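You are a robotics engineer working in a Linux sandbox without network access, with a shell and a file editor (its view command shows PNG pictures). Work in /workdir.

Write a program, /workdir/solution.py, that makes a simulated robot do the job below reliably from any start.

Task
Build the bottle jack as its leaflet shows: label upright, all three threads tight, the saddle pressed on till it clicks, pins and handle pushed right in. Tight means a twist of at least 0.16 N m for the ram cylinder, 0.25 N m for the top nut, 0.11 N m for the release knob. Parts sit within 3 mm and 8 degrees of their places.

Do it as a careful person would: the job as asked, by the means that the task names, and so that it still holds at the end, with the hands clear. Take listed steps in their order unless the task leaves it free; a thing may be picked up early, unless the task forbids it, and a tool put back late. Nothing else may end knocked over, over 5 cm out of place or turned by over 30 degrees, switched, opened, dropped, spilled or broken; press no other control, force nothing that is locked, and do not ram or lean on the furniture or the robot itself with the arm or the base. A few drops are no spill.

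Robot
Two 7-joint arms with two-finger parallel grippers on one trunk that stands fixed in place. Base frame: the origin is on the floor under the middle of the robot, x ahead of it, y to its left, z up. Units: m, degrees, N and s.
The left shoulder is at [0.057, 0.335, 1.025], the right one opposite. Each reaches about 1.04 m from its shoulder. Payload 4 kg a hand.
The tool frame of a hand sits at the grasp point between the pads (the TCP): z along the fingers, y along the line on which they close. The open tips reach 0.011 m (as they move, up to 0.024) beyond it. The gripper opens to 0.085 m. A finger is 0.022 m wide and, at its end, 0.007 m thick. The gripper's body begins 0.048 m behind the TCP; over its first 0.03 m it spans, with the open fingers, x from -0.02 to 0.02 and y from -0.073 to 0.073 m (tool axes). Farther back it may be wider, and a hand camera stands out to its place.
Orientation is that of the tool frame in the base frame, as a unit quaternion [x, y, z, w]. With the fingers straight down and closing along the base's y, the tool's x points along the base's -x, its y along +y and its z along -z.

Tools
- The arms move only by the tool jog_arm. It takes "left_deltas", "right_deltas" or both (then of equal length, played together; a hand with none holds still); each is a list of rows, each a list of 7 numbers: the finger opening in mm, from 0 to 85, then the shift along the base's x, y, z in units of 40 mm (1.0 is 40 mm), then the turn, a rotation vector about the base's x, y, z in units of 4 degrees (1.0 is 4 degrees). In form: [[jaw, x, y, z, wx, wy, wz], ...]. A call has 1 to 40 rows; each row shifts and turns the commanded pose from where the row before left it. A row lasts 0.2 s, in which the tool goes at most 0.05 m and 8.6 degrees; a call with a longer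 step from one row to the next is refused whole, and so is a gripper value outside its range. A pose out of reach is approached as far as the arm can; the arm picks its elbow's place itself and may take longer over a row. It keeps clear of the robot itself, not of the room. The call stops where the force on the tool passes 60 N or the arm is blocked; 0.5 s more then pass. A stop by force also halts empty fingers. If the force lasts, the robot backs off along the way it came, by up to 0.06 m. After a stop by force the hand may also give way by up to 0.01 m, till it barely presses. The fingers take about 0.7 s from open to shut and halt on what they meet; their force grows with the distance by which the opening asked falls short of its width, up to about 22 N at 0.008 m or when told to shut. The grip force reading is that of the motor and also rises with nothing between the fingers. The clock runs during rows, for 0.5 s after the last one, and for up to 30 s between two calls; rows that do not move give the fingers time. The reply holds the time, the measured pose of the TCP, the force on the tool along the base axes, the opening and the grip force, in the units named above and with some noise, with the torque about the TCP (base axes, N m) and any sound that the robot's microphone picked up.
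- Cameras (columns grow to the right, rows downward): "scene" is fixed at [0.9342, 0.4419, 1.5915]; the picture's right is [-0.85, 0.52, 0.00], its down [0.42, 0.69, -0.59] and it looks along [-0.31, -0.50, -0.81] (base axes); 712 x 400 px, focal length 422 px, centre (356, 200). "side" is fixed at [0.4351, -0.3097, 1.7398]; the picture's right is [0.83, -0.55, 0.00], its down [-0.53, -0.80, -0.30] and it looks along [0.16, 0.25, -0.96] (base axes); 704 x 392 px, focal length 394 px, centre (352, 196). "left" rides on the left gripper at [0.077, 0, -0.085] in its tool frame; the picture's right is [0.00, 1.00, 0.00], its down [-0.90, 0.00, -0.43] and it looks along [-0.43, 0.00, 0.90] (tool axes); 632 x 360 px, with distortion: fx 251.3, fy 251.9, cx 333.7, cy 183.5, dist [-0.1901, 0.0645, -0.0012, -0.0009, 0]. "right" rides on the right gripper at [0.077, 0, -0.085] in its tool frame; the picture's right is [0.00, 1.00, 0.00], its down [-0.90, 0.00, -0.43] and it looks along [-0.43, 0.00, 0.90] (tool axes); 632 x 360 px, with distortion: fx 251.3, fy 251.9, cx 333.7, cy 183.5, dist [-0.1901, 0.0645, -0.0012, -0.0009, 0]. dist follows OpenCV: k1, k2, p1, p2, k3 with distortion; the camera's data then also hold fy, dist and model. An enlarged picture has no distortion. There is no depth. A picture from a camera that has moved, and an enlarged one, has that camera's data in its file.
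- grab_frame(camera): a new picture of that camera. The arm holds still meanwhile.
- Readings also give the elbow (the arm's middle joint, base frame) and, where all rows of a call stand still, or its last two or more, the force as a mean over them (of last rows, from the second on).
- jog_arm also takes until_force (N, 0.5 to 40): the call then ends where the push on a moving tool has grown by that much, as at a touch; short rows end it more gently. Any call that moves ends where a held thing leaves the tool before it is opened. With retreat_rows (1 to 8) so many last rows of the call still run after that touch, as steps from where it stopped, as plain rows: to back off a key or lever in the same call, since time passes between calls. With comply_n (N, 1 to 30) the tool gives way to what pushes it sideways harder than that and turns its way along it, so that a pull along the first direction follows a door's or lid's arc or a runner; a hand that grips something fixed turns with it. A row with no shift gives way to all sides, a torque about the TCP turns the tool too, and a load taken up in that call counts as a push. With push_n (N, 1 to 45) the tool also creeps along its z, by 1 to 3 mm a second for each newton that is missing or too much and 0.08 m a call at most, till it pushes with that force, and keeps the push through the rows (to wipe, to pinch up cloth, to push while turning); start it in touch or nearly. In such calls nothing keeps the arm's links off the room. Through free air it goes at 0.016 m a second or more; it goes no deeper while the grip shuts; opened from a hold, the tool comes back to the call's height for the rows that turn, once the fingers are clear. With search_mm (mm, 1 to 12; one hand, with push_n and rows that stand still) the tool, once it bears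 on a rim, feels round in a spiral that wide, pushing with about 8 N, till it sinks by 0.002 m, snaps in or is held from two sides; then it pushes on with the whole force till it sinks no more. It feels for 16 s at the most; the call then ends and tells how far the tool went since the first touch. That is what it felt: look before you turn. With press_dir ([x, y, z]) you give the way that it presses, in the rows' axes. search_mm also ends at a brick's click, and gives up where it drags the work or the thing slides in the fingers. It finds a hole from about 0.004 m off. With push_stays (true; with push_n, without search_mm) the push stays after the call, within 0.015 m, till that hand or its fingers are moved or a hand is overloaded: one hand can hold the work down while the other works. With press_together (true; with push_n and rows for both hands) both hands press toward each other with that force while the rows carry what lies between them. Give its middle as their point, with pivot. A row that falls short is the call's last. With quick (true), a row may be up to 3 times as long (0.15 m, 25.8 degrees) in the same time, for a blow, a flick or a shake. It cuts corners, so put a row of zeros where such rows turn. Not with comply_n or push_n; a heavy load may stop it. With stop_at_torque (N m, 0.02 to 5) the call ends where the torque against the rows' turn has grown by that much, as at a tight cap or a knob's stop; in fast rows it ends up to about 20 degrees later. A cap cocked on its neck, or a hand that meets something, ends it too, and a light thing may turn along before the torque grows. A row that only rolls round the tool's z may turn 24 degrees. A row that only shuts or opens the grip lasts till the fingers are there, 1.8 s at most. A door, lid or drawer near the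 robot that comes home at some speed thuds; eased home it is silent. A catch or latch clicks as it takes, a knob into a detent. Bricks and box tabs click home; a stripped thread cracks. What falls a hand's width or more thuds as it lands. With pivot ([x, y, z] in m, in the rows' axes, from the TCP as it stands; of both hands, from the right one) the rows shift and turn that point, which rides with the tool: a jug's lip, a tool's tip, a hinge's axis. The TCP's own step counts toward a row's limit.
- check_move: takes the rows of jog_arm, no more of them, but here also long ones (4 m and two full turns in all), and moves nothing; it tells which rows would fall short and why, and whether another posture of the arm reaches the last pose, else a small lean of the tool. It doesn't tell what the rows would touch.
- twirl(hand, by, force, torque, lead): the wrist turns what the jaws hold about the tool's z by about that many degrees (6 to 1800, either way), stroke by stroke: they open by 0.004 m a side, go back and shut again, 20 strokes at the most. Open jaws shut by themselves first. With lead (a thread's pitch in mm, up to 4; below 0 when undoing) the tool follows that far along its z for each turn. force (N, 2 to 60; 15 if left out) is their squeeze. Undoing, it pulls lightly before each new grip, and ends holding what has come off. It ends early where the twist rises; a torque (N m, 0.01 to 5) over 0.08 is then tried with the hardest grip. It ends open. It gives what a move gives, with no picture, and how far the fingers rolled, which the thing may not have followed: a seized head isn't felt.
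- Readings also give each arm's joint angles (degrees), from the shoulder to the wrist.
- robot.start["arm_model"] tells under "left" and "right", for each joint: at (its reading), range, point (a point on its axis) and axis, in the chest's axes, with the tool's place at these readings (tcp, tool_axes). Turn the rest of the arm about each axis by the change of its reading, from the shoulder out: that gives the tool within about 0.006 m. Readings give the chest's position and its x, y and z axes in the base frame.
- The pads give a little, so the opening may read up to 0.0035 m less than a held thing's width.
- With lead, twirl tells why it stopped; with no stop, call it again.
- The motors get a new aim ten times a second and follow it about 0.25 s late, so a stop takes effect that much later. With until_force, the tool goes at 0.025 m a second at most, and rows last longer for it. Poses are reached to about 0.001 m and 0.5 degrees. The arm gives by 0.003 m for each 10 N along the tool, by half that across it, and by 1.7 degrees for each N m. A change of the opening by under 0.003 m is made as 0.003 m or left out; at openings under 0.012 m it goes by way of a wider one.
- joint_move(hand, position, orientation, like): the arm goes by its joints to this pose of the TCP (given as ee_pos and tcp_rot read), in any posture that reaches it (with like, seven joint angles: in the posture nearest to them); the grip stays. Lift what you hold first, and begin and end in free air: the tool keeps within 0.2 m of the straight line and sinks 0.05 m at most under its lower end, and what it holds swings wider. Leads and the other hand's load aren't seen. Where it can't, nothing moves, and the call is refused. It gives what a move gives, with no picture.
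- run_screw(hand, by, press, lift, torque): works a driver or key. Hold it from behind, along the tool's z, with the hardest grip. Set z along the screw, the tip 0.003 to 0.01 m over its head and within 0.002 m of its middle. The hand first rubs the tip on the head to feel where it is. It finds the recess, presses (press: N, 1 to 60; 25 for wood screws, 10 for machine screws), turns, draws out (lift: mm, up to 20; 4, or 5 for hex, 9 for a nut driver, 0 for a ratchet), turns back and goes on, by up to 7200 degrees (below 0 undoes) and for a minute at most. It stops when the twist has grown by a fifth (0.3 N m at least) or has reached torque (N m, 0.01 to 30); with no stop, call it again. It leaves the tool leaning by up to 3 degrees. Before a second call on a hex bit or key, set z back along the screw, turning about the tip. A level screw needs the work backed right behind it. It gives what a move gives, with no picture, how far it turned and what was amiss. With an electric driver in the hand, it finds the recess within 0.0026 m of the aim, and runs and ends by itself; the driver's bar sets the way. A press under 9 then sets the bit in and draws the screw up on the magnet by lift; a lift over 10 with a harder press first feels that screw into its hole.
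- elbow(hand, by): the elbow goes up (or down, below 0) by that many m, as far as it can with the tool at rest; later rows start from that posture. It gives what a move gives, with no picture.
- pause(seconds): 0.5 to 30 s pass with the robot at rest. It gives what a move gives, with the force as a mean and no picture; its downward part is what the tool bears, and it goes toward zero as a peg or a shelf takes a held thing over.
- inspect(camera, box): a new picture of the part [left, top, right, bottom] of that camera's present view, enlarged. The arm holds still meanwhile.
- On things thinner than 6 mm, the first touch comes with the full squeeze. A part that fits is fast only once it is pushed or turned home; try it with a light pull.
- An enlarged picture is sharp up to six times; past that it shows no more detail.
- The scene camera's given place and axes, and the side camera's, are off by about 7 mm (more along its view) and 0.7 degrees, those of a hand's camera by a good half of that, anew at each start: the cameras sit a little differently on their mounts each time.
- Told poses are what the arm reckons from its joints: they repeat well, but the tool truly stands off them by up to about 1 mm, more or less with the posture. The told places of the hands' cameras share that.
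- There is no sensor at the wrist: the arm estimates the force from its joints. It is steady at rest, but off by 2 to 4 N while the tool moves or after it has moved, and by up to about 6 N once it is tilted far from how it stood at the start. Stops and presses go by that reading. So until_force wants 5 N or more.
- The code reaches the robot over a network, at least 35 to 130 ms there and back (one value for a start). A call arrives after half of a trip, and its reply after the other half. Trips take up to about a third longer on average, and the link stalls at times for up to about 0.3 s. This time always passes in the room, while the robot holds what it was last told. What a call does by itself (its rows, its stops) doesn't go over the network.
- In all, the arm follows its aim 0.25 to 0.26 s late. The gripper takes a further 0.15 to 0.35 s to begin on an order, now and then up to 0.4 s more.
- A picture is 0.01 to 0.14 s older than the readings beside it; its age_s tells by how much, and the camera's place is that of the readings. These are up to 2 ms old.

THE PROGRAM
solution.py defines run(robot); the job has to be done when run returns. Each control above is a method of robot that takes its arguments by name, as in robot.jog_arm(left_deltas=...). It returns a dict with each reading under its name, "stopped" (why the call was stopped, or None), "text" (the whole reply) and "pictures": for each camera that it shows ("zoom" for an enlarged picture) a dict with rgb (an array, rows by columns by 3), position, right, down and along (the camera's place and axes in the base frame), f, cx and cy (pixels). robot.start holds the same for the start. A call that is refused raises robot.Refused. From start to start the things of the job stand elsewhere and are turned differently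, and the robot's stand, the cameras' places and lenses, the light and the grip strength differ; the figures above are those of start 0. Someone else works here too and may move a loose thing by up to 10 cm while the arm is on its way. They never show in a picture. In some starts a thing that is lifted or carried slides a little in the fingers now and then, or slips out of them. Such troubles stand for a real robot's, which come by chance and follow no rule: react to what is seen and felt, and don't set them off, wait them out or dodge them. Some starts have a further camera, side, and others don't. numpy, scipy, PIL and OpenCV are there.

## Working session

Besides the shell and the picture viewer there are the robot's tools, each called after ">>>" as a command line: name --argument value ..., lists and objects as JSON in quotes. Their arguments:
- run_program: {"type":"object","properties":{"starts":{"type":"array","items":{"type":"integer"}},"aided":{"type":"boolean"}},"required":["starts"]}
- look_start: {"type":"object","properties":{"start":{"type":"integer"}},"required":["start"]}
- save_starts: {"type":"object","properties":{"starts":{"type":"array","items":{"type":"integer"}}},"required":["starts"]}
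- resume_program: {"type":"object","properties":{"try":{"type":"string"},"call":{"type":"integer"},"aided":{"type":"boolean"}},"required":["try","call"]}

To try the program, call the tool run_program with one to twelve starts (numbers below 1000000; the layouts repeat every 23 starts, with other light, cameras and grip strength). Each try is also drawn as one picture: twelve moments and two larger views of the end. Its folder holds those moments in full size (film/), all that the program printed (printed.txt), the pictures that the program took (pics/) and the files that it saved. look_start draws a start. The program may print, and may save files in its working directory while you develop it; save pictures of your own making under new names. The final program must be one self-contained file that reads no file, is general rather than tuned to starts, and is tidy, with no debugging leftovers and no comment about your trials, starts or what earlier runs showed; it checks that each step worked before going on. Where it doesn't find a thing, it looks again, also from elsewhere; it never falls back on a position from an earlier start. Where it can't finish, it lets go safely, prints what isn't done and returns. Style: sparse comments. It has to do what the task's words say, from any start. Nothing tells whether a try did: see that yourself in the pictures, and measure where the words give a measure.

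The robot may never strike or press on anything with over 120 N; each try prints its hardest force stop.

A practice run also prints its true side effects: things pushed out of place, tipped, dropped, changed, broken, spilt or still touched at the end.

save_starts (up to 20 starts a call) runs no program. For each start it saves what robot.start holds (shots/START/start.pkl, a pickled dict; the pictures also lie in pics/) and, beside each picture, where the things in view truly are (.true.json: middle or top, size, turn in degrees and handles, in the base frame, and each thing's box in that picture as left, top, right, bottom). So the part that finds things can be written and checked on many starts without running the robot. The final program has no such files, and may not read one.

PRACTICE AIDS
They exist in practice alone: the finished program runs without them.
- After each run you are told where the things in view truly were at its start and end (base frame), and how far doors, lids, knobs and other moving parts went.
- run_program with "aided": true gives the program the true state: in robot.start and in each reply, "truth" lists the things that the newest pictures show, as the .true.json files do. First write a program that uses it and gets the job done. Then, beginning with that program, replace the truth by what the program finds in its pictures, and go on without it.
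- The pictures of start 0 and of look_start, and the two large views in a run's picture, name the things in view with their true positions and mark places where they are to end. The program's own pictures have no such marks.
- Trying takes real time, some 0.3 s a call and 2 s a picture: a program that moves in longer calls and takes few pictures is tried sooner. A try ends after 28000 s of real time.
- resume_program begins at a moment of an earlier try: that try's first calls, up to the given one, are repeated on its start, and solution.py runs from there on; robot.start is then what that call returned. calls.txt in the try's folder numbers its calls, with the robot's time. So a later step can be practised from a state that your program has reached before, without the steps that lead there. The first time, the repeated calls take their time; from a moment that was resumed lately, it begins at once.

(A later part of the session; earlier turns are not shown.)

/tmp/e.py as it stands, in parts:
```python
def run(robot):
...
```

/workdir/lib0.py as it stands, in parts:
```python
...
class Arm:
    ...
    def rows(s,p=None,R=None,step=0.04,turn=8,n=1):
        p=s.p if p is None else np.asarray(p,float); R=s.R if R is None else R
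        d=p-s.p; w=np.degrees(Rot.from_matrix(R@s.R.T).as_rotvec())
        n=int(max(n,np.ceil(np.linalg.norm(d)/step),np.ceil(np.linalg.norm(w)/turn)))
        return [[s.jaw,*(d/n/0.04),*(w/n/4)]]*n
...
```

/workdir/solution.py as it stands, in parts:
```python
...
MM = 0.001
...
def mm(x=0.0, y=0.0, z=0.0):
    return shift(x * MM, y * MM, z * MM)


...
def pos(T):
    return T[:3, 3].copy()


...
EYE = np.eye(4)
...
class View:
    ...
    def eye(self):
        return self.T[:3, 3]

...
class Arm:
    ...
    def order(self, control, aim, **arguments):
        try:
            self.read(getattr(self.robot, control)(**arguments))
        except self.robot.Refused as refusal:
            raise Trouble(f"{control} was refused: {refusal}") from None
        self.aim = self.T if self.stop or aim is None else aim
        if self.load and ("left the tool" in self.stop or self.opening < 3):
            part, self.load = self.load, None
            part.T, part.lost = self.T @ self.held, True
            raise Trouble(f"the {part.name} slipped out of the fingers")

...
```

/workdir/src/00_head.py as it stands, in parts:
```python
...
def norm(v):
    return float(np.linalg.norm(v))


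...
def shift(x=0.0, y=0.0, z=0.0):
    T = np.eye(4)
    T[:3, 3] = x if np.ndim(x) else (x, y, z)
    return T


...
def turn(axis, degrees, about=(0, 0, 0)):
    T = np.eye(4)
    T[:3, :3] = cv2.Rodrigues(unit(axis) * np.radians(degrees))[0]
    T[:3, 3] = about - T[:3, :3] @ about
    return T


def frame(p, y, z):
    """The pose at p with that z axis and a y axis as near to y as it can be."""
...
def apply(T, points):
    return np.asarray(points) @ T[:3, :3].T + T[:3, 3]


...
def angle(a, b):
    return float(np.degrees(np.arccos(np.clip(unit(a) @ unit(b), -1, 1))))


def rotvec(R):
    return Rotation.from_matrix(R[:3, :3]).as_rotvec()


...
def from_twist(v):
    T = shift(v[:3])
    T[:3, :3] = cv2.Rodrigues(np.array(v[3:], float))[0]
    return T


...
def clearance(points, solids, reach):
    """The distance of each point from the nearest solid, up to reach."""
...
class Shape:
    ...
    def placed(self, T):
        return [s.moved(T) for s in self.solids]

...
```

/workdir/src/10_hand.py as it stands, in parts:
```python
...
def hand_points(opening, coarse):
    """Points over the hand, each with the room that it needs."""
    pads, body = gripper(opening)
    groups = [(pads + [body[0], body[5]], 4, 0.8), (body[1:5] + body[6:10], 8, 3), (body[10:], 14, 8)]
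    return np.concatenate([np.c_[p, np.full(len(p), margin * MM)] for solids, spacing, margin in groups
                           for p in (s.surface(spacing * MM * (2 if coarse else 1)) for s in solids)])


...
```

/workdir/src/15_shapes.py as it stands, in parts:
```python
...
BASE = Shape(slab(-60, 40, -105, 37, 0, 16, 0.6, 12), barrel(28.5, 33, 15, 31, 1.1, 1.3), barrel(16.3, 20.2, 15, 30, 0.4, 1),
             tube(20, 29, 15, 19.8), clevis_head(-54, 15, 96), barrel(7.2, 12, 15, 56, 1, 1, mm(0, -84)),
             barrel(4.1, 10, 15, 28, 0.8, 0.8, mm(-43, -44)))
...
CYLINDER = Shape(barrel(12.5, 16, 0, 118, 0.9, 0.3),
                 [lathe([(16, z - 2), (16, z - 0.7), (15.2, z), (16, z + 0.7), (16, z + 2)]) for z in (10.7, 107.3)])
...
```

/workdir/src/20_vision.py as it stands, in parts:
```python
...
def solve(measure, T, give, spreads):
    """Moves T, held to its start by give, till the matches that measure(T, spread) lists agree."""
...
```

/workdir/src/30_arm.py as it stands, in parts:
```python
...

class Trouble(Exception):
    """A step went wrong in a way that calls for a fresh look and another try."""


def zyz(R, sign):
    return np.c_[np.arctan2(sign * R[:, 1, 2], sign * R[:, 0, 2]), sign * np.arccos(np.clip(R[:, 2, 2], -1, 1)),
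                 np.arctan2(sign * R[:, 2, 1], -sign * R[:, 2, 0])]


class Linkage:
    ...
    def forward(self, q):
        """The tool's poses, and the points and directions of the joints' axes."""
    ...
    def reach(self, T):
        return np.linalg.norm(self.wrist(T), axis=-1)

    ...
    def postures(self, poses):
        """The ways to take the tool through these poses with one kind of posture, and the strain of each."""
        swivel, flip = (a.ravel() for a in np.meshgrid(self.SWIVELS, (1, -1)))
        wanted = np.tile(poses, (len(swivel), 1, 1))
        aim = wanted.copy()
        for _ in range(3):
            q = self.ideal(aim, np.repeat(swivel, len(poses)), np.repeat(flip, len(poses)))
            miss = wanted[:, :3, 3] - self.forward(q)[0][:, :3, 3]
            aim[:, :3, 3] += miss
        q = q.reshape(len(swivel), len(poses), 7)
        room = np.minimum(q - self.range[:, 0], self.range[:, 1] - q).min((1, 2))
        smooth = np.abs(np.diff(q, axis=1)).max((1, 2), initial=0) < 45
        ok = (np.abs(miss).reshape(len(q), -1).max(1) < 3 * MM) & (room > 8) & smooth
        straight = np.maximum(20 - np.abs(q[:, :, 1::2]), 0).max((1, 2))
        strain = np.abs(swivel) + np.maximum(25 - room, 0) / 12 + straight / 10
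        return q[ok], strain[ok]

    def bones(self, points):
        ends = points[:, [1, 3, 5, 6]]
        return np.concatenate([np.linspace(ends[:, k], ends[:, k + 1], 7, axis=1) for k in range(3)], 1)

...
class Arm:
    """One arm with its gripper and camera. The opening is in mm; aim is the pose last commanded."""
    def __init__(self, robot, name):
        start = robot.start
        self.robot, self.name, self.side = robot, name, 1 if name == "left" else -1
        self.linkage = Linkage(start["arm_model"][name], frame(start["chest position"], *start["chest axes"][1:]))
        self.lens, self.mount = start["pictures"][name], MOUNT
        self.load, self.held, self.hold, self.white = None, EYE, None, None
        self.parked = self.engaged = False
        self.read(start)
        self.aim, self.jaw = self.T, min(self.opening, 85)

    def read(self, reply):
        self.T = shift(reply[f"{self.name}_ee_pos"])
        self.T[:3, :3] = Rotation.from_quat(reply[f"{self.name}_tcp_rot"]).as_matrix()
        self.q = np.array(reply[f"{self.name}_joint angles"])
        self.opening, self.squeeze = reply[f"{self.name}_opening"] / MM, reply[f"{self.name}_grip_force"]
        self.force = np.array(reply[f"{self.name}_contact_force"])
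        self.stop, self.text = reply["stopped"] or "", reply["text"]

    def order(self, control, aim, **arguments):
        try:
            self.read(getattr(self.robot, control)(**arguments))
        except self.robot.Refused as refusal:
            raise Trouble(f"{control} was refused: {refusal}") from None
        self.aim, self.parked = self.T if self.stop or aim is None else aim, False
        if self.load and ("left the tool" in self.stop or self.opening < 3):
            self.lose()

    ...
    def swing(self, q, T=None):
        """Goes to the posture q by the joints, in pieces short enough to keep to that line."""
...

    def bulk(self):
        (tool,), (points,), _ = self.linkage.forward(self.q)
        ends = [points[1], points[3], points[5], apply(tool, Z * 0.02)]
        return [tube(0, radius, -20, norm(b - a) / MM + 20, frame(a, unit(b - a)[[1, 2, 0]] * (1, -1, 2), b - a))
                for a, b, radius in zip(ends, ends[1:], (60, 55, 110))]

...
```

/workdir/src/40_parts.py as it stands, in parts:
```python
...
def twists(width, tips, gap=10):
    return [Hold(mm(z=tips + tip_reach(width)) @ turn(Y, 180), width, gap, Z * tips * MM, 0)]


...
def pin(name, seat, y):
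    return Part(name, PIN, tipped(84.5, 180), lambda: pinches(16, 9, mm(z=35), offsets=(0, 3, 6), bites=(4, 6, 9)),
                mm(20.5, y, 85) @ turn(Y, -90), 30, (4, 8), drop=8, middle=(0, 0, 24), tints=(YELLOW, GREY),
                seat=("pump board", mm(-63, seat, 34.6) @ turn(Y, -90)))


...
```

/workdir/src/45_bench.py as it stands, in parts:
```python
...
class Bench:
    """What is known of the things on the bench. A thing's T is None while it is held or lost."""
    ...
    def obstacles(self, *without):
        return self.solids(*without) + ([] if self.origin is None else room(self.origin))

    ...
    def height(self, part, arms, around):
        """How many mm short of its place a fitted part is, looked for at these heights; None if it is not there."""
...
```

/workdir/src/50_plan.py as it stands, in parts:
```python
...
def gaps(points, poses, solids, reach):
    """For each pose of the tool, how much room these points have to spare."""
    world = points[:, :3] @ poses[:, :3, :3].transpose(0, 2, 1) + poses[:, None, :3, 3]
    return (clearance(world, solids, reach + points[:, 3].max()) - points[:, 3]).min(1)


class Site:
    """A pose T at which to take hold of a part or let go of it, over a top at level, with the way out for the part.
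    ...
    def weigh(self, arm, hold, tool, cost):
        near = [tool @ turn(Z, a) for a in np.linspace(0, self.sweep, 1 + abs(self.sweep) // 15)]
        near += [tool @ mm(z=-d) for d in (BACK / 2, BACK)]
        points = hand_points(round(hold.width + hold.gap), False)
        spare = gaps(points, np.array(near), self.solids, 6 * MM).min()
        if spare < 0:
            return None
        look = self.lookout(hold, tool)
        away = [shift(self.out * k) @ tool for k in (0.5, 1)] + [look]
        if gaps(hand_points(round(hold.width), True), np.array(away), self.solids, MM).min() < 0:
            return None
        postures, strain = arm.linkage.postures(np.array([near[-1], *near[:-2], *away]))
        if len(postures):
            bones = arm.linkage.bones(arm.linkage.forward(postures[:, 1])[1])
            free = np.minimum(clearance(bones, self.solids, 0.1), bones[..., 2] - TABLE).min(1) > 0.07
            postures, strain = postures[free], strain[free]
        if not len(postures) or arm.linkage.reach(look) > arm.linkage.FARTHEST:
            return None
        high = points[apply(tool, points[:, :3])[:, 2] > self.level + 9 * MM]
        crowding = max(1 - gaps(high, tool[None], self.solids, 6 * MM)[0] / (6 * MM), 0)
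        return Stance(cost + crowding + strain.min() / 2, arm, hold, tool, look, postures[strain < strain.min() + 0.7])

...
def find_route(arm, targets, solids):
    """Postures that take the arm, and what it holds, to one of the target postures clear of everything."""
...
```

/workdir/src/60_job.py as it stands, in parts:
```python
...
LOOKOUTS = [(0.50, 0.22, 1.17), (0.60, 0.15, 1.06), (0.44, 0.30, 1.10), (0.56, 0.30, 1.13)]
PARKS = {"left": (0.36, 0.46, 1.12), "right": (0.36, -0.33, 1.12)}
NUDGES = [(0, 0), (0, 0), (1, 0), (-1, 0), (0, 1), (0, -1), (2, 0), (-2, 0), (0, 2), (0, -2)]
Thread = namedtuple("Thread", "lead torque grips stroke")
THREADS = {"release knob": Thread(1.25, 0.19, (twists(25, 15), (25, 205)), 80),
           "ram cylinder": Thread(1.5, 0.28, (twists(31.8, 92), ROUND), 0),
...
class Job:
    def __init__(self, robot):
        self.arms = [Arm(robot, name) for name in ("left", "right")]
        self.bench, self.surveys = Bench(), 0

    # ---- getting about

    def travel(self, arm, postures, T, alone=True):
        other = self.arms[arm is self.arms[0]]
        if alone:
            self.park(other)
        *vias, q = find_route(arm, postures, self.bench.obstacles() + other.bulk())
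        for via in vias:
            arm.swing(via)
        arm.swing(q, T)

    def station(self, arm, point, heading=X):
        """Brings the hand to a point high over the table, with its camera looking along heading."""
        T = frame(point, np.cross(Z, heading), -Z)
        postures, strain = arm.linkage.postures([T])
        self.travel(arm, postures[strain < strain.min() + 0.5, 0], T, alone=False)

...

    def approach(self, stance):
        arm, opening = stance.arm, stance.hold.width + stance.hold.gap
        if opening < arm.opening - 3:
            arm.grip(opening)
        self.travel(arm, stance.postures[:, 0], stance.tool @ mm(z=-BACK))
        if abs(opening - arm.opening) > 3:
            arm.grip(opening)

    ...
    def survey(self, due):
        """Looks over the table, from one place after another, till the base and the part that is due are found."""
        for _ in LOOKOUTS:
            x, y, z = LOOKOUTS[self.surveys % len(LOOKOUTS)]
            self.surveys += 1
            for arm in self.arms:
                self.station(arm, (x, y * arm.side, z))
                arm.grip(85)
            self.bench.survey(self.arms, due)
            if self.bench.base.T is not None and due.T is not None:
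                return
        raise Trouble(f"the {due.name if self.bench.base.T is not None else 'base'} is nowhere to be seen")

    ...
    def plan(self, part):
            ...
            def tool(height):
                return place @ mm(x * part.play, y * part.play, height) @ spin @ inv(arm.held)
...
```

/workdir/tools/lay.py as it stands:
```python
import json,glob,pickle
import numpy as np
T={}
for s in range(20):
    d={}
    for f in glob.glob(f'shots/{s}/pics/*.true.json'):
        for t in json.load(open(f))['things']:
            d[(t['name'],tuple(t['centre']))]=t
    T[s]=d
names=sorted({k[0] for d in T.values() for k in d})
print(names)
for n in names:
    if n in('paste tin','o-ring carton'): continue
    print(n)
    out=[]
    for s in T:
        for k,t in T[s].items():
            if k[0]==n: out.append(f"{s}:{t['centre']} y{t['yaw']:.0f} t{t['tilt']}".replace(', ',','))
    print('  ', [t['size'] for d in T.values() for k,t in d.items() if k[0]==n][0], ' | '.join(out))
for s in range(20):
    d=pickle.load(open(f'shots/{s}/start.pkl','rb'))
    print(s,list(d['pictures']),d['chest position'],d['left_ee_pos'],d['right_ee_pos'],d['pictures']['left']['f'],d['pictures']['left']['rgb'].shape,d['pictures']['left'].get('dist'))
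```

```bash
cd /workdir; cat > tools/truthmap.py <<'E'
NAMES={'base':'jack base','O-ring':'tank o-ring','ram':'jack ram','saddle':'jack saddle','plunger':'pump plunger','lever':'pump lever','post pin':'clevis pin','plunger pin':'clevis pin','handle':'jack handle','seal board':'jack parts board','pump board':'jack parts board'}
def true_poses(tr,things):
    """start poses from truth lists"""
    out={}
    by=lambda n:[t for t in tr if t['name']==NAMES.get(n,n)]
    P=lambda t,z,yaw=90:shift(*t['centre'][:2],z)@turn(Z,t['yaw']+yaw)
    for t in by('seal board'): out['pump board' if t['size'][2]>0.035 else 'seal board']=P(t,0.74)
    if 'pump board' not in out:
        t=by('plunger')[0]; out['pump board']=P(t,0.74)@mm(-38,-65)
    if by('base'): out['base']=P(by('base')[0],0.74)@mm(10,34)
    for n,th in things.items():
        if n in out or not th.seat: continue
        S=out[th.seat[0]]@th.seat[1]; t=min(by(n),key=lambda t:norm(apply(S,th.shape.centre)-t['centre']))
        if norm(apply(S,th.shape.centre)-t['centre'])<0.006: out[n]=S
        elif n=='lever': out[n]=P(t,0.74)@mm(0,33)
        elif n=='ram cylinder': out[n]=P(t,0.74,0)@th.rests[0][0]
        else: out[n]=P(t,0.74,0 if n=='top nut' else 90)@th.rests[0][0]
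    return out
E
cat > tools/fake.py <<'E'
import sys,json,time,traceback; sys.path.insert(0,'tools')
from dev import *
exec(open('tools/truthmap.py').read())
class Fake:
    class Refused(Exception): pass
    def __init__(s,k):
        s.start=pickle.load(open(f'shots/{k}/start.pkl','rb')); s.r=dict(s.start); s.r['text']=''; s.time=0; s.calls=0
    def set(s,a,T,q,text=''):
        n=a.name; s.r.update({f'{n}_ee_pos':pos(T),f'{n}_tcp_rot':Rotation.from_matrix(T[:3,:3]).as_quat(),f'{n}_joint angles':q,'text':text,'stopped':None}); s.calls+=1; return s.r
    def arm(s,n): return s.job.arms[n=='right']
    def jog_arm(s,left_deltas=None,right_deltas=None,until_force=None):
        a=s.arm('left' if left_deltas else 'right'); T=a.aim.copy(); q=a.q; rows=left_deltas or right_deltas; assert len(rows)<=40
        for r in rows:
            assert norm(r[1:4])*.04<=.05 and norm(r[4:])*4<=8.6
            p=pos(T)+np.array(r[1:4])*.04; T=from_twist(np.r_[0,0,0,np.radians(np.array(r[4:])*4)])@T; T[:3,3]=p
            for _ in range(4):
                (t,),(P,),(A,)=a.linkage.forward(q); J=np.r_[np.cross(A,pos(t)-P).T,0.15*A.T]
                q=q+np.degrees(J.T@np.linalg.solve(J@J.T+1e-4*np.eye(6),np.r_[pos(T)-pos(t),0.15*rotvec(T[:3,:3]@t[:3,:3].T)]))
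            if a.linkage.reach(T)>0.733: print('   !reach',round(a.linkage.reach(T),3))
        if (np.abs(q)>np.abs(a.linkage.range).max(1)).any(): print('   !limit',q.round())
        s.time+=0.5+0.2*len(rows); jaw=rows[-1][0]
        s.r[f'{a.name}_opening']=(jaw if jaw else s.width)*MM
        return s.set(a,T,q,'heard: snap')
    def joint_move(s,hand,position,orientation,like):
        a=s.arm(hand); T=shift(position); T[:3,:3]=Rotation.from_quat(orientation).as_matrix(); s.time+=1+np.abs(like-a.q).max()/20
        return s.set(a,T,np.array(like))
    def twirl(s,hand,**k):
        a=s.arm(hand); return s.set(a,a.T,a.q,'fingers rolled: 500 torque asked for')
def go(k):
    R=Fake(k); job=R.job=Job(R); b=job.bench; R.width=0
    tr=list({(t['name'],tuple(t['centre'])):t for f in glob.glob(f'shots/{k}/pics/*.true.json') for t in json.load(open(f))['things']}.values())
    TP=true_poses(tr,b.things)
    if 'base' not in TP: TP['base']=shift(*{0:(0.689,-0.04),1:(0.589,-0.09),2:(0.589,-0.04),3:(0.589,-0.04)}[k],0.74)@mm(10,34)
    def survey(self,arms,due):
        if self.origin is None:
            for n,T in TP.items(): self.things[n].T=T
            self.origin=self.base.T
    Bench.survey=survey; Bench.spot=lambda *a:None; Bench.spot_base=lambda *a:None; Bench.spot_load=lambda *a:True
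    Bench.spot_place=lambda self,arm:self.base.T@arm.load.goal; Bench.height=lambda *a:0.
    Arm.calibrate=lambda s:True; Arm.shoot=lambda *a:None; Job.turn_label=lambda *a:None
    out=[]; plan,approach=Job.plan,Job.approach
    def tl(T): return round(angle(T[:3,2],-Z))
    def p(self,part):
        t=time.time(); m=plan(self,part)
        out.append(f"{part.name.split()[-1][:4]}{'' if m.end.target is not None else '>'} {m.pick.arm.name[0]}{tl(m.pick.tool)}/{tl(m.place.tool)} {m.total:.1f}"+(f"[{time.time()-t:.0f}s]" if time.time()-t>2 else '')); return m
    def ap(self,st): R.width=st.hold.width; approach(self,st)
    class J(Job): plan=p; approach=ap
    job.__class__=J
    ins=Job.insert
    def insert(self,arm,site,stance):
        part=arm.load
        if part.shape is CYLINDER:
            g=arm.glide
            def glide(legs,touch=10):
                if len(legs)==5: legs=[(mm(z=4.5)@T,s) for T,s in legs]
                return g(legs,touch)
            arm.glide=glide; ins(self,arm,site,stance); del arm.glide
        else: ins(self,arm,site,stance)
    J.insert=insert
    t=time.time(); job.run(); print(k,f'cpu {time.time()-t:.0f}s robot {R.time:.0f}s calls {R.calls} drag',((pos(b.base.T)-pos(b.origin))*1000).round()[:2],'|'.join(out),flush=True)
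if __name__=='__main__':
    for k in map(int,sys.argv[1:]): go(k)
E
python3 tools/lay.py >/dev/null; grep -h -A3 '"jack base"' shots/[0-3]/pics/*.true.json | head; python3 - <<'E'
import json,glob
for k in range(4):
    print(k,{(t['name'],tuple(t['centre'])) for f in glob.glob(f'/workdir/shots/{k}/pics/*.true.json') for t in json.load(open(f))['things'] if 'base' in t['name'] or 'tin' in t['name']})
E
timeout 500 python3 tools/fake.py 14 2>&1 | tail -20
```

```text
0 {('paste tin', (0.659, 0.426, 0.749))}
1 set()
2 set()
3 {('paste tin', (0.559, 0.476, 0.749))}
release knob: no hand can get at the release knob
release knob: no hand can get at the release knob
release knob: no hand can get at the release knob
release knob: no hand can get at the release knob
release knob: no hand can get at the release knob
release knob: no hand can get at the release knob
release knob: no hand can get at the release knob
Not done: release knob, O-ring, ram cylinder, oil tank, ram, top nut, wiper ring, saddle, plunger, lever, post pin, plunger pin, handle
14 cpu 0s robot 188s calls 82 drag [0. 0.] knob r0/0 1.3
```

```bash
cd /workdir; cat > /tmp/a.py <<'E'
import sys; sys.path.insert(0,'tools')
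from dev import *
import json
for k in range(4): print(k,{(t['name'],tuple(t['centre'])) for f in glob.glob(f'/workdir/shots/{k}/pics/*.true.json') for t in json.load(open(f))['things'] if 'carton' in t['name'] or 'base' in t['name']})
S=BASE.placed(EYE)
for tips in (15,17):
  for op in (33,35):
    h=twists(25,tips)[0]; pts=hand_points(op,False)
    print(tips,op,[(y,round(1000*gaps(pts,(mm(-43,-44,20.5)@turn(Z,y)@h.T)[None],S,0.01)[0],1)) for y in range(45,-80,-10)])
E
python3 /tmp/a.py
```

```text
0 {('o-ring carton', (0.559, 0.426, 0.75))}
1 {('o-ring carton', (0.459, 0.376, 0.75))}
2 {('o-ring carton', (0.459, 0.476, 0.75))}
3 set()
15 33 [(45, np.float64(-4.0)), (35, np.float64(1.9)), (25, np.float64(5.7)), (15, np.float64(9.6)), (5, np.float64(7.2)), (-5, np.float64(5.5)), (-15, np.float64(4.8)), (-25, np.float64(4.8)), (-35, np.float64(5.5)), (-45, np.float64(3.8)), (-55, np.float64(-1.3)), (-65, np.float64(-1.8)), (-75, np.float64(-6.1))]
15 35 [(45, np.float64(-3.6)), (35, np.float64(2.0)), (25, np.float64(5.2)), (15, np.float64(10.0)), (5, np.float64(7.0)), (-5, np.float64(5.3)), (-15, np.float64(4.7)), (-25, np.float64(4.7)), (-35, np.float64(5.2)), (-45, np.float64(3.7)), (-55, np.float64(-1.2)), (-65, np.float64(-2.8)), (-75, np.float64(-5.8))]
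17 33 [(45, np.float64(-4.0)), (35, np.float64(1.9)), (25, np.float64(5.7)), (15, np.float64(10.0)), (5, np.float64(8.6)), (-5, np.float64(7.2)), (-15, np.float64(6.7)), (-25, np.float64(6.7)), (-35, np.float64(7.2)), (-45, np.float64(3.8)), (-55, np.float64(-1.3)), (-65, np.float64(-1.8)), (-75, np.float64(-6.1))]
17 35 [(45, np.float64(-3.5)), (35, np.float64(2.0)), (25, np.float64(5.2)), (15, np.float64(10.0)), (5, np.float64(8.5)), (-5, np.float64(7.1)), (-15, np.float64(6.7)), (-25, np.float64(6.6)), (-35, np.float64(7.0)), (-45, np.float64(3.7)), (-55, np.float64(-1.2)), (-65, np.float64(-2.8)), (-75, np.float64(-5.8))]
```

```bash
cd /workdir; sed -i 's/(25, 205)), 80)/(28, 208)), 75)/' src/60_job.py; sed -i 's/2:(0.589,-0.04),3:(0.589,-0.04)/2:(0.589,0.01),3:(0.589,0.01)/' tools/fake.py; export OMP_NUM_THREADS=1 OPENBLAS_NUM_THREADS=1; timeout 500 python3 tools/fake.py 14 0 2>&1 | uniq | tail -20
```

```text
release knob: no hand can get at the release knob
Not done: release knob, O-ring, ram cylinder, oil tank, ram, top nut, wiper ring, saddle, plunger, lever, post pin, plunger pin, handle
14 cpu 0s robot 188s calls 82 drag [0. 0.] knob r0/0 1.3
release knob: no hand can get at the base
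Not done: release knob, O-ring, ram cylinder, oil tank, ram, top nut, wiper ring, saddle, plunger, lever, post pin, plunger pin, handle
0 cpu 2s robot 96s calls 48 drag [0. 0.] 
```

```bash
cd /workdir; export OMP_NUM_THREADS=1 OPENBLAS_NUM_THREADS=1; cat > /tmp/a.py <<'E'
import sys; sys.path.insert(0,'tools')
import fake, dev
from dev import *
W=Site.weigh
seen=set()
def weigh(self,arm,hold,tool,cost):
    r=W(self,arm,hold,tool,cost)
    if r is None and len(seen)<8:
        near=[tool @ turn(Z, a) for a in np.linspace(0, self.sweep, 1 + abs(self.sweep) // 15)]+[tool @ mm(z=-d) for d in (BACK / 2, BACK)]
        k=str((self.part.name,arm.name,gaps(hand_points(round(hold.width+hold.gap),False),np.array(near),self.solids,.006).round(4),gaps(hand_points(round(hold.width),True),tool[None],self.solids,.006).round(4),len(arm.linkage.postures(np.array([near[-1],*near[:-2],tool]))[0])))
        if k not in seen and not self.out.any(): seen.add(k); print(k)
    return r
Site.weigh=weigh
fake.go(14); fake.go(0)
E
python3 /tmp/a.py | uniq
```

```text
('release knob', 'left', array([0.004, 0.006, 0.006, 0.005, 0.005, 0.003, 0.005, 0.006]), array([0.006]), 0)
('release knob', 'left', array([0.002, 0.006, 0.006, 0.005, 0.005, 0.005, 0.003, 0.006]), array([0.004]), 0)
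('release knob', 'right', array([0.004, 0.006, 0.006, 0.005, 0.005, 0.003, 0.005, 0.006]), array([0.006]), 0)
('release knob', 'right', array([0.002, 0.006, 0.006, 0.005, 0.005, 0.005, 0.003, 0.006]), array([0.004]), 0)
release knob: no hand can get at the release knob
Not done: release knob, O-ring, ram cylinder, oil tank, ram, top nut, wiper ring, saddle, plunger, lever, post pin, plunger pin, handle
14 cpu 1s robot 188s calls 82 drag [0. 0.] knob r0/0 1.3
('base', 'left', array([0.003, 0.006, 0.006]), array([-0.001]), 13)
('base', 'left', array([0.001, 0.006, 0.006]), array([-0.001]), 12)
('base', 'left', array([-0.009, -0.009, -0.006]), array([-0.009]), 13)
('base', 'left', array([-0.009, -0.007, -0.003]), array([-0.008]), 11)
release knob: no hand can get at the base
Not done: release knob, O-ring, ram cylinder, oil tank, ram, top nut, wiper ring, saddle, plunger, lever, post pin, plunger pin, handle
0 cpu 2s robot 96s calls 48 drag [0. 0.] 
```

```bash
cd /workdir; export OMP_NUM_THREADS=1 OPENBLAS_NUM_THREADS=1; python3 - <<'E'
p='/workdir/src/50_plan.py'; s=open(p).read()
s=s.replace('''        away = [shift(self.out * k) @ tool for k in (0.5, 1)] + [look]
        if gaps(''','''        away = [shift(self.out / 2) @ tool, shift(self.out) @ tool, look] if self.out.any() else []
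        if away and gaps(''')
open(p,'w').write(s)
E
(timeout 560 python3 tools/fake.py 0 1 2 3 4 > /tmp/f1 2>&1 &  timeout 560 python3 tools/fake.py 5 6 7 12 14 >/tmp/f2 2>&1; wait); cat /tmp/f1 /tmp/f2 | uniq -c | cut -c1-400
```

```text
      7 post pin: there is no clear way for the left arm
      1 Not done: post pin, plunger pin, handle
      1 0 cpu 17s robot 797s calls 345 drag [-24. -28.] knob r30/30 2.3|O-ri l10/10 2.2|cyli l45/45 2.1|tank l30/30 0.9|ram l15/15 1.4|nut l15/15 1.5|ring l10/10 5.5|sadd r15/15 2.9|plun r0/0 0.5|leve r15/15 0.8|pin l30/30 4.1|pin l30/30 4.1|pin l30/30 4.1|pin l30/30 4.1|pin l30/30 4.1|pin l30/30 4.1|pin l30/30 4.1
      7 ram cylinder: there is no clear way for the right arm
      1 Not done: ram cylinder, oil tank, ram, top nut, wiper ring, saddle, plunger, lever, post pin, plunger pin, handle
      1 1 cpu 8s robot 179s calls 79 drag [0. 0.] knob r0/0 1.2|O-ri l0/0 1.0|cyli> r0/0 6.4
      7 ram cylinder: there is no clear way for the left arm
      1 Not done: ram cylinder, oil tank, ram, top nut, wiper ring, saddle, plunger, lever, post pin, plunger pin, handle
      1 Traceback (most recent call last):
      1   File "/workdir/tools/fake.py", line 62, in <module>
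      1     for k in map(int,sys.argv[1:]): go(k)
      1                                     ~~^^^
      1   File "/workdir/tools/fake.py", line 60, in go
      1     t=time.time(); job.run(); print(k,f'cpu {time.time()-t:.0f}s robot {R.time:.0f}s calls {R.calls} drag',((pos(b.base.T)-pos(b.origin))*1000).round()[:2],'|'.join(out),flush=True)
      1                    ~~~~~~~^^
      1   File "/workdir/src/60_job.py", line 384, in run
      1     self.park(arm)
      1     ~~~~~~~~~^^^^^
      1   File "/workdir/src/60_job.py", line 39, in park
      1     self.station(arm, PARKS[arm.name], X - 0.6 * arm.side * Y)
      1     ~~~~~~~~~~~~^^^^^^^^^^^^^^^^^^^^^^^^^^^^^^^^^^^^^^^^^^^^^^
      1   File "/workdir/src/60_job.py", line 35, in station
      1     self.travel(arm, postures[strain < strain.min() + 0.5, 0], T, alone=False)
      1     ~~~~~~~~~~~^^^^^^^^^^^^^^^^^^^^^^^^^^^^^^^^^^^^^^^^^^^^^^^^^^^^^^^^^^^^^^^
      1   File "/workdir/src/60_job.py", line 26, in travel
      1     *vias, q = find_route(arm, postures, self.bench.obstacles() + other.bulk())
      1                ~~~~~~~~~~^^^^^^^^^^^^^^^^^^^^^^^^^^^^^^^^^^^^^^^^^^^^^^^^^^^^^^
      1   File "/workdir/src/50_plan.py", line 170, in find_route
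      1     raise Trouble(f"there is no clear way for the {arm.name} arm")
      1 dev.Trouble: there is no clear way for the left arm
      1 O-ring: there is no clear way for the right arm
      6 O-ring: there is no room to put the O-ring down
      1 Not done: O-ring, ram cylinder, oil tank, ram, top nut, wiper ring, saddle, plunger, lever, post pin, plunger pin, handle
      1 5 cpu 3s robot 139s calls 66 drag [-12.  -4.] knob r0/0 1.0|O-ri r0/0 1.1
      1 ram cylinder: there is no clear way for the left arm
      1 plunger pin: there is no way to take the plunger pin to its place
      1 plunger pin: there is no clear way for the right arm
      3 plunger pin: there is no way to take the plunger pin to its place
      1 plunger pin: there is no clear way for the right arm
      1 plunger pin: there is no way to take the plunger pin to its place
      1 Not done: plunger pin, handle
      1 6 cpu 25s robot 687s calls 305 drag [-8. 24.] knob r15/15 1.8|O-ri l0/0 1.1|cyli l45/45 1.9|cyli l45/45 1.9|tank l30/30 1.3|ram l15/15 1.3|nut l15/15 1.5|ring l0/0 4.4|sadd r30/30 2.1|plun r15/15 0.9|leve r15/15 0.8|pin l30/30 3.5
      7 plunger pin: there is no way to take the plunger pin to its place
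      1 Not done: plunger pin, handle
      1 7 cpu 21s robot 651s calls 296 drag [  0. -32.] knob r15/15 1.7|O-ri r10/10 2.5|cyli r45/45 2.1|tank r45/45 2.7|ram l30/30 1.4|nut r15/15 1.5|ring l20/20 6.0|sadd r15/15 2.9|plun r0/0 0.5|leve r0/0 0.6|pin r30/30 4.1
      1 Traceback (most recent call last):
      1   File "/workdir/tools/fake.py", line 62, in <module>
      1     for k in map(int,sys.argv[1:]): go(k)
      1                                     ~~^^^
      1   File "/workdir/tools/fake.py", line 32, in go
      1     TP=true_poses(tr,b.things)
      1   File "<string>", line 13, in true_poses
      1 KeyError: 'seal board'
```

```bash
cd /workdir; export OMP_NUM_THREADS=1 OPENBLAS_NUM_THREADS=1; cat > /tmp/a.py <<'E'
import sys; sys.path.insert(0,'tools')
import fake, dev
from dev import *
F=dev.find_route; seen=[]
def fr(arm,targets,solids):
    try: return F(arm,targets,solids)
    except Trouble:
        if not seen:
            seen.append(1); L=arm.linkage; print('from',arm.q.round(),pos(arm.T),'to',[q.round() for q in targets[:3]],pos(L.forward(targets[0])[0][0]))
            for q in (arm.q,targets[0]):
                t,j,_=L.forward(q); b=L.bones(j); print(' reach',L.reach(t),'wrist x',b[:,-1,0],'bones',clearance(b,solids,.1).min(),'gap',gaps(hand_points(round(arm.opening),True),t,solids,.025))
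        raise
dev.find_route=fr
for k in (0,1,2,5):
    seen.clear()
    try: fake.go(k)
    except Trouble: pass
E
python3 /tmp/a.py | grep -v ": there\|Not done\|cpu"
```

```text
from [ 53.  21. 106.  93. -20.  93. -96.] [0.36 0.46 1.12] to [array([ 67.,  72.,  -0.,  29.,  31.,  78., -93.]), array([ 64.,  73., -16.,  29.,  46.,  81., -96.]), array([ 71.,  72.,  16.,  30.,  15.,  77., -88.])] [ 0.478 -0.274  0.825]
 reach [0.52] wrist x [0.36] bones 0.1 gap [0.025]
 reach [0.712] wrist x [0.411] bones -0.023639801806758676 gap [0.025]
from [ 38.  68.  38.  41. 145. -79. -70.] [ 0.672 -0.017  0.802] to [array([36., 42., -0., 94., -0., 44., 54.]), array([ 49.,  43.,  22.,  95., -21.,  46.,  72.]), array([ 23.,  45., -21.,  94.,  21.,  46.,  37.])] [ 0.464 -0.036  0.799]
 reach [0.693] wrist x [0.672] bones 0.1 gap [0.022]
 reach [0.506] wrist x [0.464] bones 0.1 gap [0.025]
from [  45.   38.   -1.  115.  -77.  -32. -141.] [0.558 0.044 0.86 ] to [array([ 28.,  47.,   0.,  59.,   0.,  74., 152.]), array([ 20.,  49., -19.,  58.,  15.,  75., 144.]), array([ 11.,  53., -43.,  58.,  34.,  80., 133.])] [0.599 0.044 0.916]
 reach [0.403] wrist x [0.458] bones 0.1 gap [0.009]
 reach [0.642] wrist x [0.599] bones 0.1 gap [0.015]
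from [  21.   61.  -40.   64. -142.  -68.  -50.] [0.547 0.048 0.808] to [array([23., 65., -0., 41.,  0., 74., 37.]), array([ 28.,  65.,  16.,  42., -15.,  74.,  43.]), array([ 18.,  66., -16.,  41.,  15.,  74.,  31.])] [ 0.687 -0.06   0.805]
 reach [0.624] wrist x [0.547] bones 0.1 gap [0.018]
 reach [0.689] wrist x [0.687] bones 0.1 gap [0.013]
```

```bash
cd /workdir; export OMP_NUM_THREADS=1 OPENBLAS_NUM_THREADS=1; python3 - <<'E'
p='/workdir/src/30_arm.py'; s=open(p).read()
s=s.replace("& (room > 8) & smooth","& (room > 8) & smooth & (np.abs(q[..., 4]).max(1) < 115)")
s=s.replace('''    def bulk(self):
        (tool,), (points,), _ = self.linkage.forward(self.q)''','''    def bulk(self, q):
        (tool,), (points,), _ = self.linkage.forward(q)''')
s=s.replace('''        self.aim, self.jaw = self.T, min(self.opening, 85)
''','''        self.aim, self.jaw = self.T, min(self.opening, 85)
        self.park = upright(PARKS[name], X - 0.6 * self.side * Y)
        postures, strain = self.linkage.postures([self.park])
        self.home, self.partner = postures[strain.argmin(), 0], None
''')
s=s.replace('''class Trouble(Exception):''','''PARKS = {"left": (0.32, 0.48, 1.14), "right": (0.32, -0.35, 1.14)}


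class Trouble(Exception):''')
s=s.replace('''def zyz(R, sign):''','''def upright(point, heading):
    """The pose with the fingers straight down and the camera looking along heading."""
    return frame(point, np.cross(Z, heading), -Z)


def zyz(R, sign):''')
open(p,'w').write(s)
p='/workdir/src/50_plan.py'; s=open(p).read()
s=s.replace('''            free = np.minimum(clearance(bones, self.solids, 0.1), bones[..., 2] - TABLE).min(1) > 0.07
''','''            solids = self.solids + arm.partner.bulk(arm.partner.home)
            free = np.minimum(clearance(bones, solids, 0.1), bones[..., 2] - TABLE).min(1) > 0.075
''')
s=s.replace("arm.linkage.bones(arm.linkage.forward(postures[:, 1])[1])","arm.linkage.bones(arm.linkage.forward(postures.reshape(-1, 7))[1]).reshape(len(postures), -1, 3)")
open(p,'w').write(s)
p='/workdir/src/60_job.py'; s=open(p).read()
a=s.index("    def travel("); b=s.index("    def approach(")
s=s[:a]+'''    def swing(self, arm, postures, T):
        *vias, q = find_route(arm, postures, self.bench.obstacles() + arm.partner.bulk(arm.partner.q))
        for via in vias:
            arm.swing(via)
        arm.swing(q, T)

    def park(self, arm):
        if np.abs(arm.q - arm.home).max() > 3:
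            self.swing(arm, [arm.home], arm.park)

    def travel(self, arm, postures, T):
        self.park(arm.partner)
        self.swing(arm, postures, T)

'''+s[b:]
s=s.replace('''            for arm in self.arms:
                self.station(arm, (x, y * arm.side, z))
''','''            for arm in sorted(self.arms, key=lambda arm: arm.side * arm.T[1, 3]):
                T = upright((x, y * arm.side, z), X)
                postures, strain = arm.linkage.postures([T])
                self.swing(arm, postures[strain.argmin()], T)
''')
s=s.replace('''PARKS = {"left": (0.36, 0.46, 1.12), "right": (0.36, -0.33, 1.12)}\n''','')
s=s.replace('''        self.bench, self.surveys = Bench(), 0
''','''        self.arms[0].partner, self.arms[1].partner = self.arms[::-1]
        self.bench, self.surveys = Bench(), 0
''')
open(p,'w').write(s)
p='/workdir/src/30_arm.py'; s=open(p).read()
s=s.replace("self.parked = self.engaged = False","self.engaged = False").replace("self.aim, self.parked = self.T if self.stop or aim is None else aim, False","self.aim = self.T if self.stop or aim is None else aim")
open(p,'w').write(s)
p='/workdir/tools/truthmap.py'; s=open(p).read()
s=s.replace("    if by('base')","    if 'seal board' not in out:\n        t=by('ram')[0]; out['seal board']=P(t,0.74)@mm(-8,-52)\n    if by('base')")
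open(p,'w').write(s)
E
cat > tools/fk.sh <<'E'
export OMP_NUM_THREADS=1 OPENBLAS_NUM_THREADS=1
(timeout 560 python3 tools/fake.py $1 > /tmp/f1 2>&1 &  timeout 560 python3 tools/fake.py $2 >/tmp/f2 2>&1; wait); cat /tmp/f1 /tmp/f2 | grep -v "^Not done\|^   *[~^]" | uniq -c | cut -c6-${3:-330}
E
sh tools/fk.sh "0 1 2 3 4" "5 6 7 12 14"
```

```text
 7 ram cylinder: there is no clear way for the left arm
 1 Traceback (most recent call last):
 1   File "/workdir/tools/fake.py", line 62, in <module>
 1     for k in map(int,sys.argv[1:]): go(k)
 1   File "/workdir/tools/fake.py", line 60, in go
 1     t=time.time(); job.run(); print(k,f'cpu {time.time()-t:.0f}s robot {R.time:.0f}s calls {R.calls} drag',((pos(b.base.T)-pos(b.origin))*1000).round()[:2],'|'.join(out),flush=True)
 1   File "/workdir/src/60_job.py", line 380, in run
 1     self.park(arm)
 1   File "/workdir/src/60_job.py", line 30, in park
 1     self.swing(arm, [arm.home], arm.park)
 1   File "/workdir/src/60_job.py", line 23, in swing
 1     *vias, q = find_route(arm, postures, self.bench.obstacles() + arm.partner.bulk(arm.partner.q))
 1   File "/workdir/src/50_plan.py", line 171, in find_route
 1     raise Trouble(f"there is no clear way for the {arm.name} arm")
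 1 dev.Trouble: there is no clear way for the left arm
 7 plunger pin: there is no way to take the plunger pin to its place
 1 5 cpu 18s robot 723s calls 318 drag [-12.  -4.] knob r0/0 1.0|O-ri r0/0 1.1|cyli l30/60 2.5|tank l15/15 2.9|ram r15/15 1.6|nut r15/15 1.4|ring r0/0 4.3|sadd r15/15 1.4|plun r0/0 0.5|leve r0/0 0.6|pin r30/30 4.3
 2 plunger pin: there is no way to take the plunger pin to its place
 1 plunger pin: there is no clear way for the right arm
 3 plunger pin: there is no way to take the plunger pin to its place
 1 plunger pin: there is no clear way for the right arm
 1 6 cpu 18s robot 755s calls 335 drag [-8. 24.] knob r15/15 1.8|O-ri l0/0 1.1|cyli l45/45 1.9|tank l30/30 1.3|ram l15/15 1.3|nut l15/15 1.5|ring l0/0 4.4|sadd r30/30 2.1|plun r15/15 0.9|leve r15/15 0.8|pin l30/30 3.5
 7 plunger pin: there is no way to take the plunger pin to its place
 1 7 cpu 17s robot 725s calls 324 drag [  0. -32.] knob r15/15 1.7|O-ri r10/10 2.4|cyli r45/45 2.1|tank r45/45 2.7|ram l30/30 1.4|nut r15/15 1.5|ring l20/20 6.0|sadd r15/15 2.9|plun r0/0 0.5|leve r0/0 0.6|pin r30/30 4.1
 7 plunger pin: there is no way to take the plunger pin to its place
 1 12 cpu 21s robot 851s calls 366 drag [-28. -20.] knob r0/0 1.2|O-ri r0/0 1.5|cyli l15/15 0.7|tank l15/15 3.2|ram l15/15 1.5|nut r30/30 2.9|ring l10/10 5.4|sadd r30/30 1.7|plun r0/0 0.6|leve r0/0 0.6|pin r30/30 3.9
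 7 plunger pin: there is no way to take the plunger pin to its place
 1 14 cpu 26s robot 719s calls 322 drag [0. 0.] knob r0/0 1.3|O-ri l0/0 1.0|cyli l30/60 2.0|tank l15/15 0.4|ram l15/15 1.3|nut l0/0 0.9|ring l0/0 2.8|sadd r0/0 1.7|plun r0/0 0.5|leve r0/0 0.6|pin l45/45 4.1
```

```bash
cd /workdir; export OMP_NUM_THREADS=1 OPENBLAS_NUM_THREADS=1; python3 - <<'E'
p='/workdir/tools/fake.py'; s=open(p).read()
s=s.replace("Bench.height=lambda *a:0.","Bench.height=height").replace("    Bench.survey=survey;","    def height(self,part,arms,around):\n        P=self.base.T@part.goal; part.T=frame(pos(P),part.T[:3,1],P[:3,2]); return 0.\n    Bench.survey=survey;")
open(p,'w').write(s)
p='/workdir/src/40_parts.py'; s=open(p).read()
s=s.replace("offsets=(0, 3, 6), bites=(4, 6, 9)),","offsets=(0, 3, 6), bites=(4, 6, 9), gap=9),").replace("30, (4, 8), drop=8","30, (7, 12), drop=12")
open(p,'w').write(s)
E
sed -i 's/for k in (0,1,2,5)/for k in (0,)/' /tmp/a.py; python3 /tmp/a.py | grep -v ": there\|Not done\|cpu"
```

```text
from [ 34.  48. -20.  92.  90.  43.  64.] [ 0.634 -0.034  0.86 ] to [array([-106.,   21., -103.,   90.,   20.,   95., -145.])] [0.32 0.48 1.14]
 reach [0.512] wrist x [0.534] bones 0.1 gap [0.009]
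 reach [0.52] wrist x [0.32] bones 0.1 gap [0.025]
```

```bash
cd /workdir; python3 - <<'E'
p='/workdir/src/30_arm.py'; s=open(p).read()
s=s.replace("np.abs(q[:, :, 1::2]), 0)","np.abs(q[:, :, 3::2]), 0)").replace("strain = np.abs(swivel) + np.maximum","strain = np.abs(q[..., 2]).max(1) / 60 + np.maximum")
open(p,'w').write(s)
E
sh tools/fk.sh "0 1 2 3 4" "5 6 7 12 14"
```

```text
 1 0 cpu 7s robot 825s calls 358 drag [-24. -28.] knob r30/30 2.3|O-ri l10/10 2.2|cyli l45/45 2.1|tank l15/15 1.0|ram l30/30 1.4|nut l15/15 1.5|ring l10/10 2.8|sadd r15/15 2.6|plun r0/0 0.5|leve r15/15 0.8|pin r30/30 4.8|pin r0/0 4.5|hand r0/0 2.2
 7 ram cylinder: there is no clear way for the left arm
 1 Traceback (most recent call last):
 1   File "/workdir/tools/fake.py", line 64, in <module>
 1     for k in map(int,sys.argv[1:]): go(k)
 1   File "/workdir/tools/fake.py", line 62, in go
 1     t=time.time(); job.run(); print(k,f'cpu {time.time()-t:.0f}s robot {R.time:.0f}s calls {R.calls} drag',((pos(b.base.T)-pos(b.origin))*1000).round()[:2],'|'.join(out),flush=True)
 1   File "/workdir/src/60_job.py", line 380, in run
 1     self.park(arm)
 1   File "/workdir/src/60_job.py", line 30, in park
 1     self.swing(arm, [arm.home], arm.park)
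 1   File "/workdir/src/60_job.py", line 23, in swing
 1     *vias, q = find_route(arm, postures, self.bench.obstacles() + arm.partner.bulk(arm.partner.q))
 1   File "/workdir/src/50_plan.py", line 171, in find_route
 1     raise Trouble(f"there is no clear way for the {arm.name} arm")
 1 dev.Trouble: there is no clear way for the left arm
 1 5 cpu 6s robot 691s calls 308 drag [-12.  -4.] knob r0/0 1.0|O-ri r0/0 1.1|cyli l30/60 2.6|tank l15/15 2.9|ram r15/15 1.5|nut r15/15 1.4|ring r10/10 2.3|sadd r15/15 1.4|plun r0/0 0.5|leve r0/0 0.6|pin r30/30 4.2|pin r0/0 4.5|hand r0/0 2.2
 1 6 cpu 6s robot 688s calls 306 drag [-8. 24.] knob r15/15 1.8|O-ri l0/0 1.2|cyli l45/45 1.9|tank l30/30 1.3|ram l15/15 1.3|nut l15/15 1.5|ring l10/10 2.5|sadd r30/30 2.1|plun r15/15 0.9|leve r15/15 0.8|pin l30/30 3.2|pin l15/15 4.3|hand r0/0 2.5
 1 7 cpu 5s robot 647s calls 297 drag [  0. -32.] knob r15/15 1.7|O-ri r10/10 2.5|cyli r45/45 2.1|tank r45/45 2.7|ram l30/30 1.2|nut r15/15 1.5|ring l20/20 3.2|sadd r15/15 3.0|plun r0/0 0.5|leve r0/0 0.6|pin r30/30 4.0|pin r15/15 4.3|hand r0/0 2.3
 1 12 cpu 6s robot 821s calls 352 drag [-28. -20.] knob r0/0 1.2|O-ri r0/0 1.5|cyli l15/15 0.8|tank l15/15 3.2|ram l15/15 1.4|nut r30/30 2.9|ring l10/10 2.7|sadd r30/30 1.7|plun r0/0 0.6|leve r0/0 0.6|pin r30/30 3.7|pin r15/15 4.3|hand r0/0 2.3
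 1 14 cpu 8s robot 709s calls 318 drag [0. 0.] knob r0/0 1.0|O-ri l0/0 1.1|cyli l30/60 2.0|tank l15/15 0.4|ram l15/15 1.0|nut l0/0 0.9|ring l0/0 1.3|sadd r0/0 1.7|plun r0/0 0.5|leve r0/0 0.6|pin l45/45 3.8|pin r0/0 4.5|hand r0/0 2.4
```

```bash
cd /workdir; export OMP_NUM_THREADS=1 OPENBLAS_NUM_THREADS=1; sed -i 's/for k in (0,)/for k in (1,)/' /tmp/a.py; python3 /tmp/a.py | grep -v ": there\|Not done\|cpu"; sh tools/fk.sh "2 3 4 8 9 10 11" "13 15 16 17 18 19"
```

```text
from [ 41.  46. -21.  99.  90.  48.  55.] [ 0.558 -0.056  0.86 ] to [array([ -30.,   -2.,    0.,   91.,    0.,   91., -119.])] [0.32 0.48 1.14]
 reach [0.479] wrist x [0.458] bones 0.1 gap [0.009]
 reach [0.52] wrist x [0.32] bones 0.1 gap [0.025]
 7 ram cylinder: there is no clear way for the left arm
 1 Traceback (most recent call last):
 1   File "/workdir/tools/fake.py", line 64, in <module>
 1     for k in map(int,sys.argv[1:]): go(k)
 1   File "/workdir/tools/fake.py", line 62, in go
 1     t=time.time(); job.run(); print(k,f'cpu {time.time()-t:.0f}s robot {R.time:.0f}s calls {R.calls} drag',((pos(b.base.T)-pos(b.origin))*1000).round()[:2],'|'.join(out),flush=True)
 1   File "/workdir/src/60_job.py", line 380, in run
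 1     self.park(arm)
 1   File "/workdir/src/60_job.py", line 30, in park
 1     self.swing(arm, [arm.home], arm.park)
 1   File "/workdir/src/60_job.py", line 23, in swing
 1     *vias, q = find_route(arm, postures, self.bench.obstacles() + arm.partner.bulk(arm.partner.q))
 1   File "/workdir/src/50_plan.py", line 171, in find_route
 1     raise Trouble(f"there is no clear way for the {arm.name} arm")
 1 dev.Trouble: there is no clear way for the left arm
 7 ram cylinder: there is no clear way for the right arm
 1 Traceback (most recent call last):
 1   File "/workdir/tools/fake.py", line 64, in <module>
 1     for k in map(int,sys.argv[1:]): go(k)
 1   File "/workdir/tools/fake.py", line 62, in go
 1     t=time.time(); job.run(); print(k,f'cpu {time.time()-t:.0f}s robot {R.time:.0f}s calls {R.calls} drag',((pos(b.base.T)-pos(b.origin))*1000).round()[:2],'|'.join(out),flush=True)
 1   File "/workdir/src/60_job.py", line 380, in run
 1     self.park(arm)
 1   File "/workdir/src/60_job.py", line 30, in park
 1     self.swing(arm, [arm.home], arm.park)
 1   File "/workdir/src/60_job.py", line 23, in swing
 1     *vias, q = find_route(arm, postures, self.bench.obstacles() + arm.partner.bulk(arm.partner.q))
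 1   File "/workdir/src/50_plan.py", line 171, in find_route
 1     raise Trouble(f"there is no clear way for the {arm.name} arm")
 1 dev.Trouble: there is no clear way for the right arm
```

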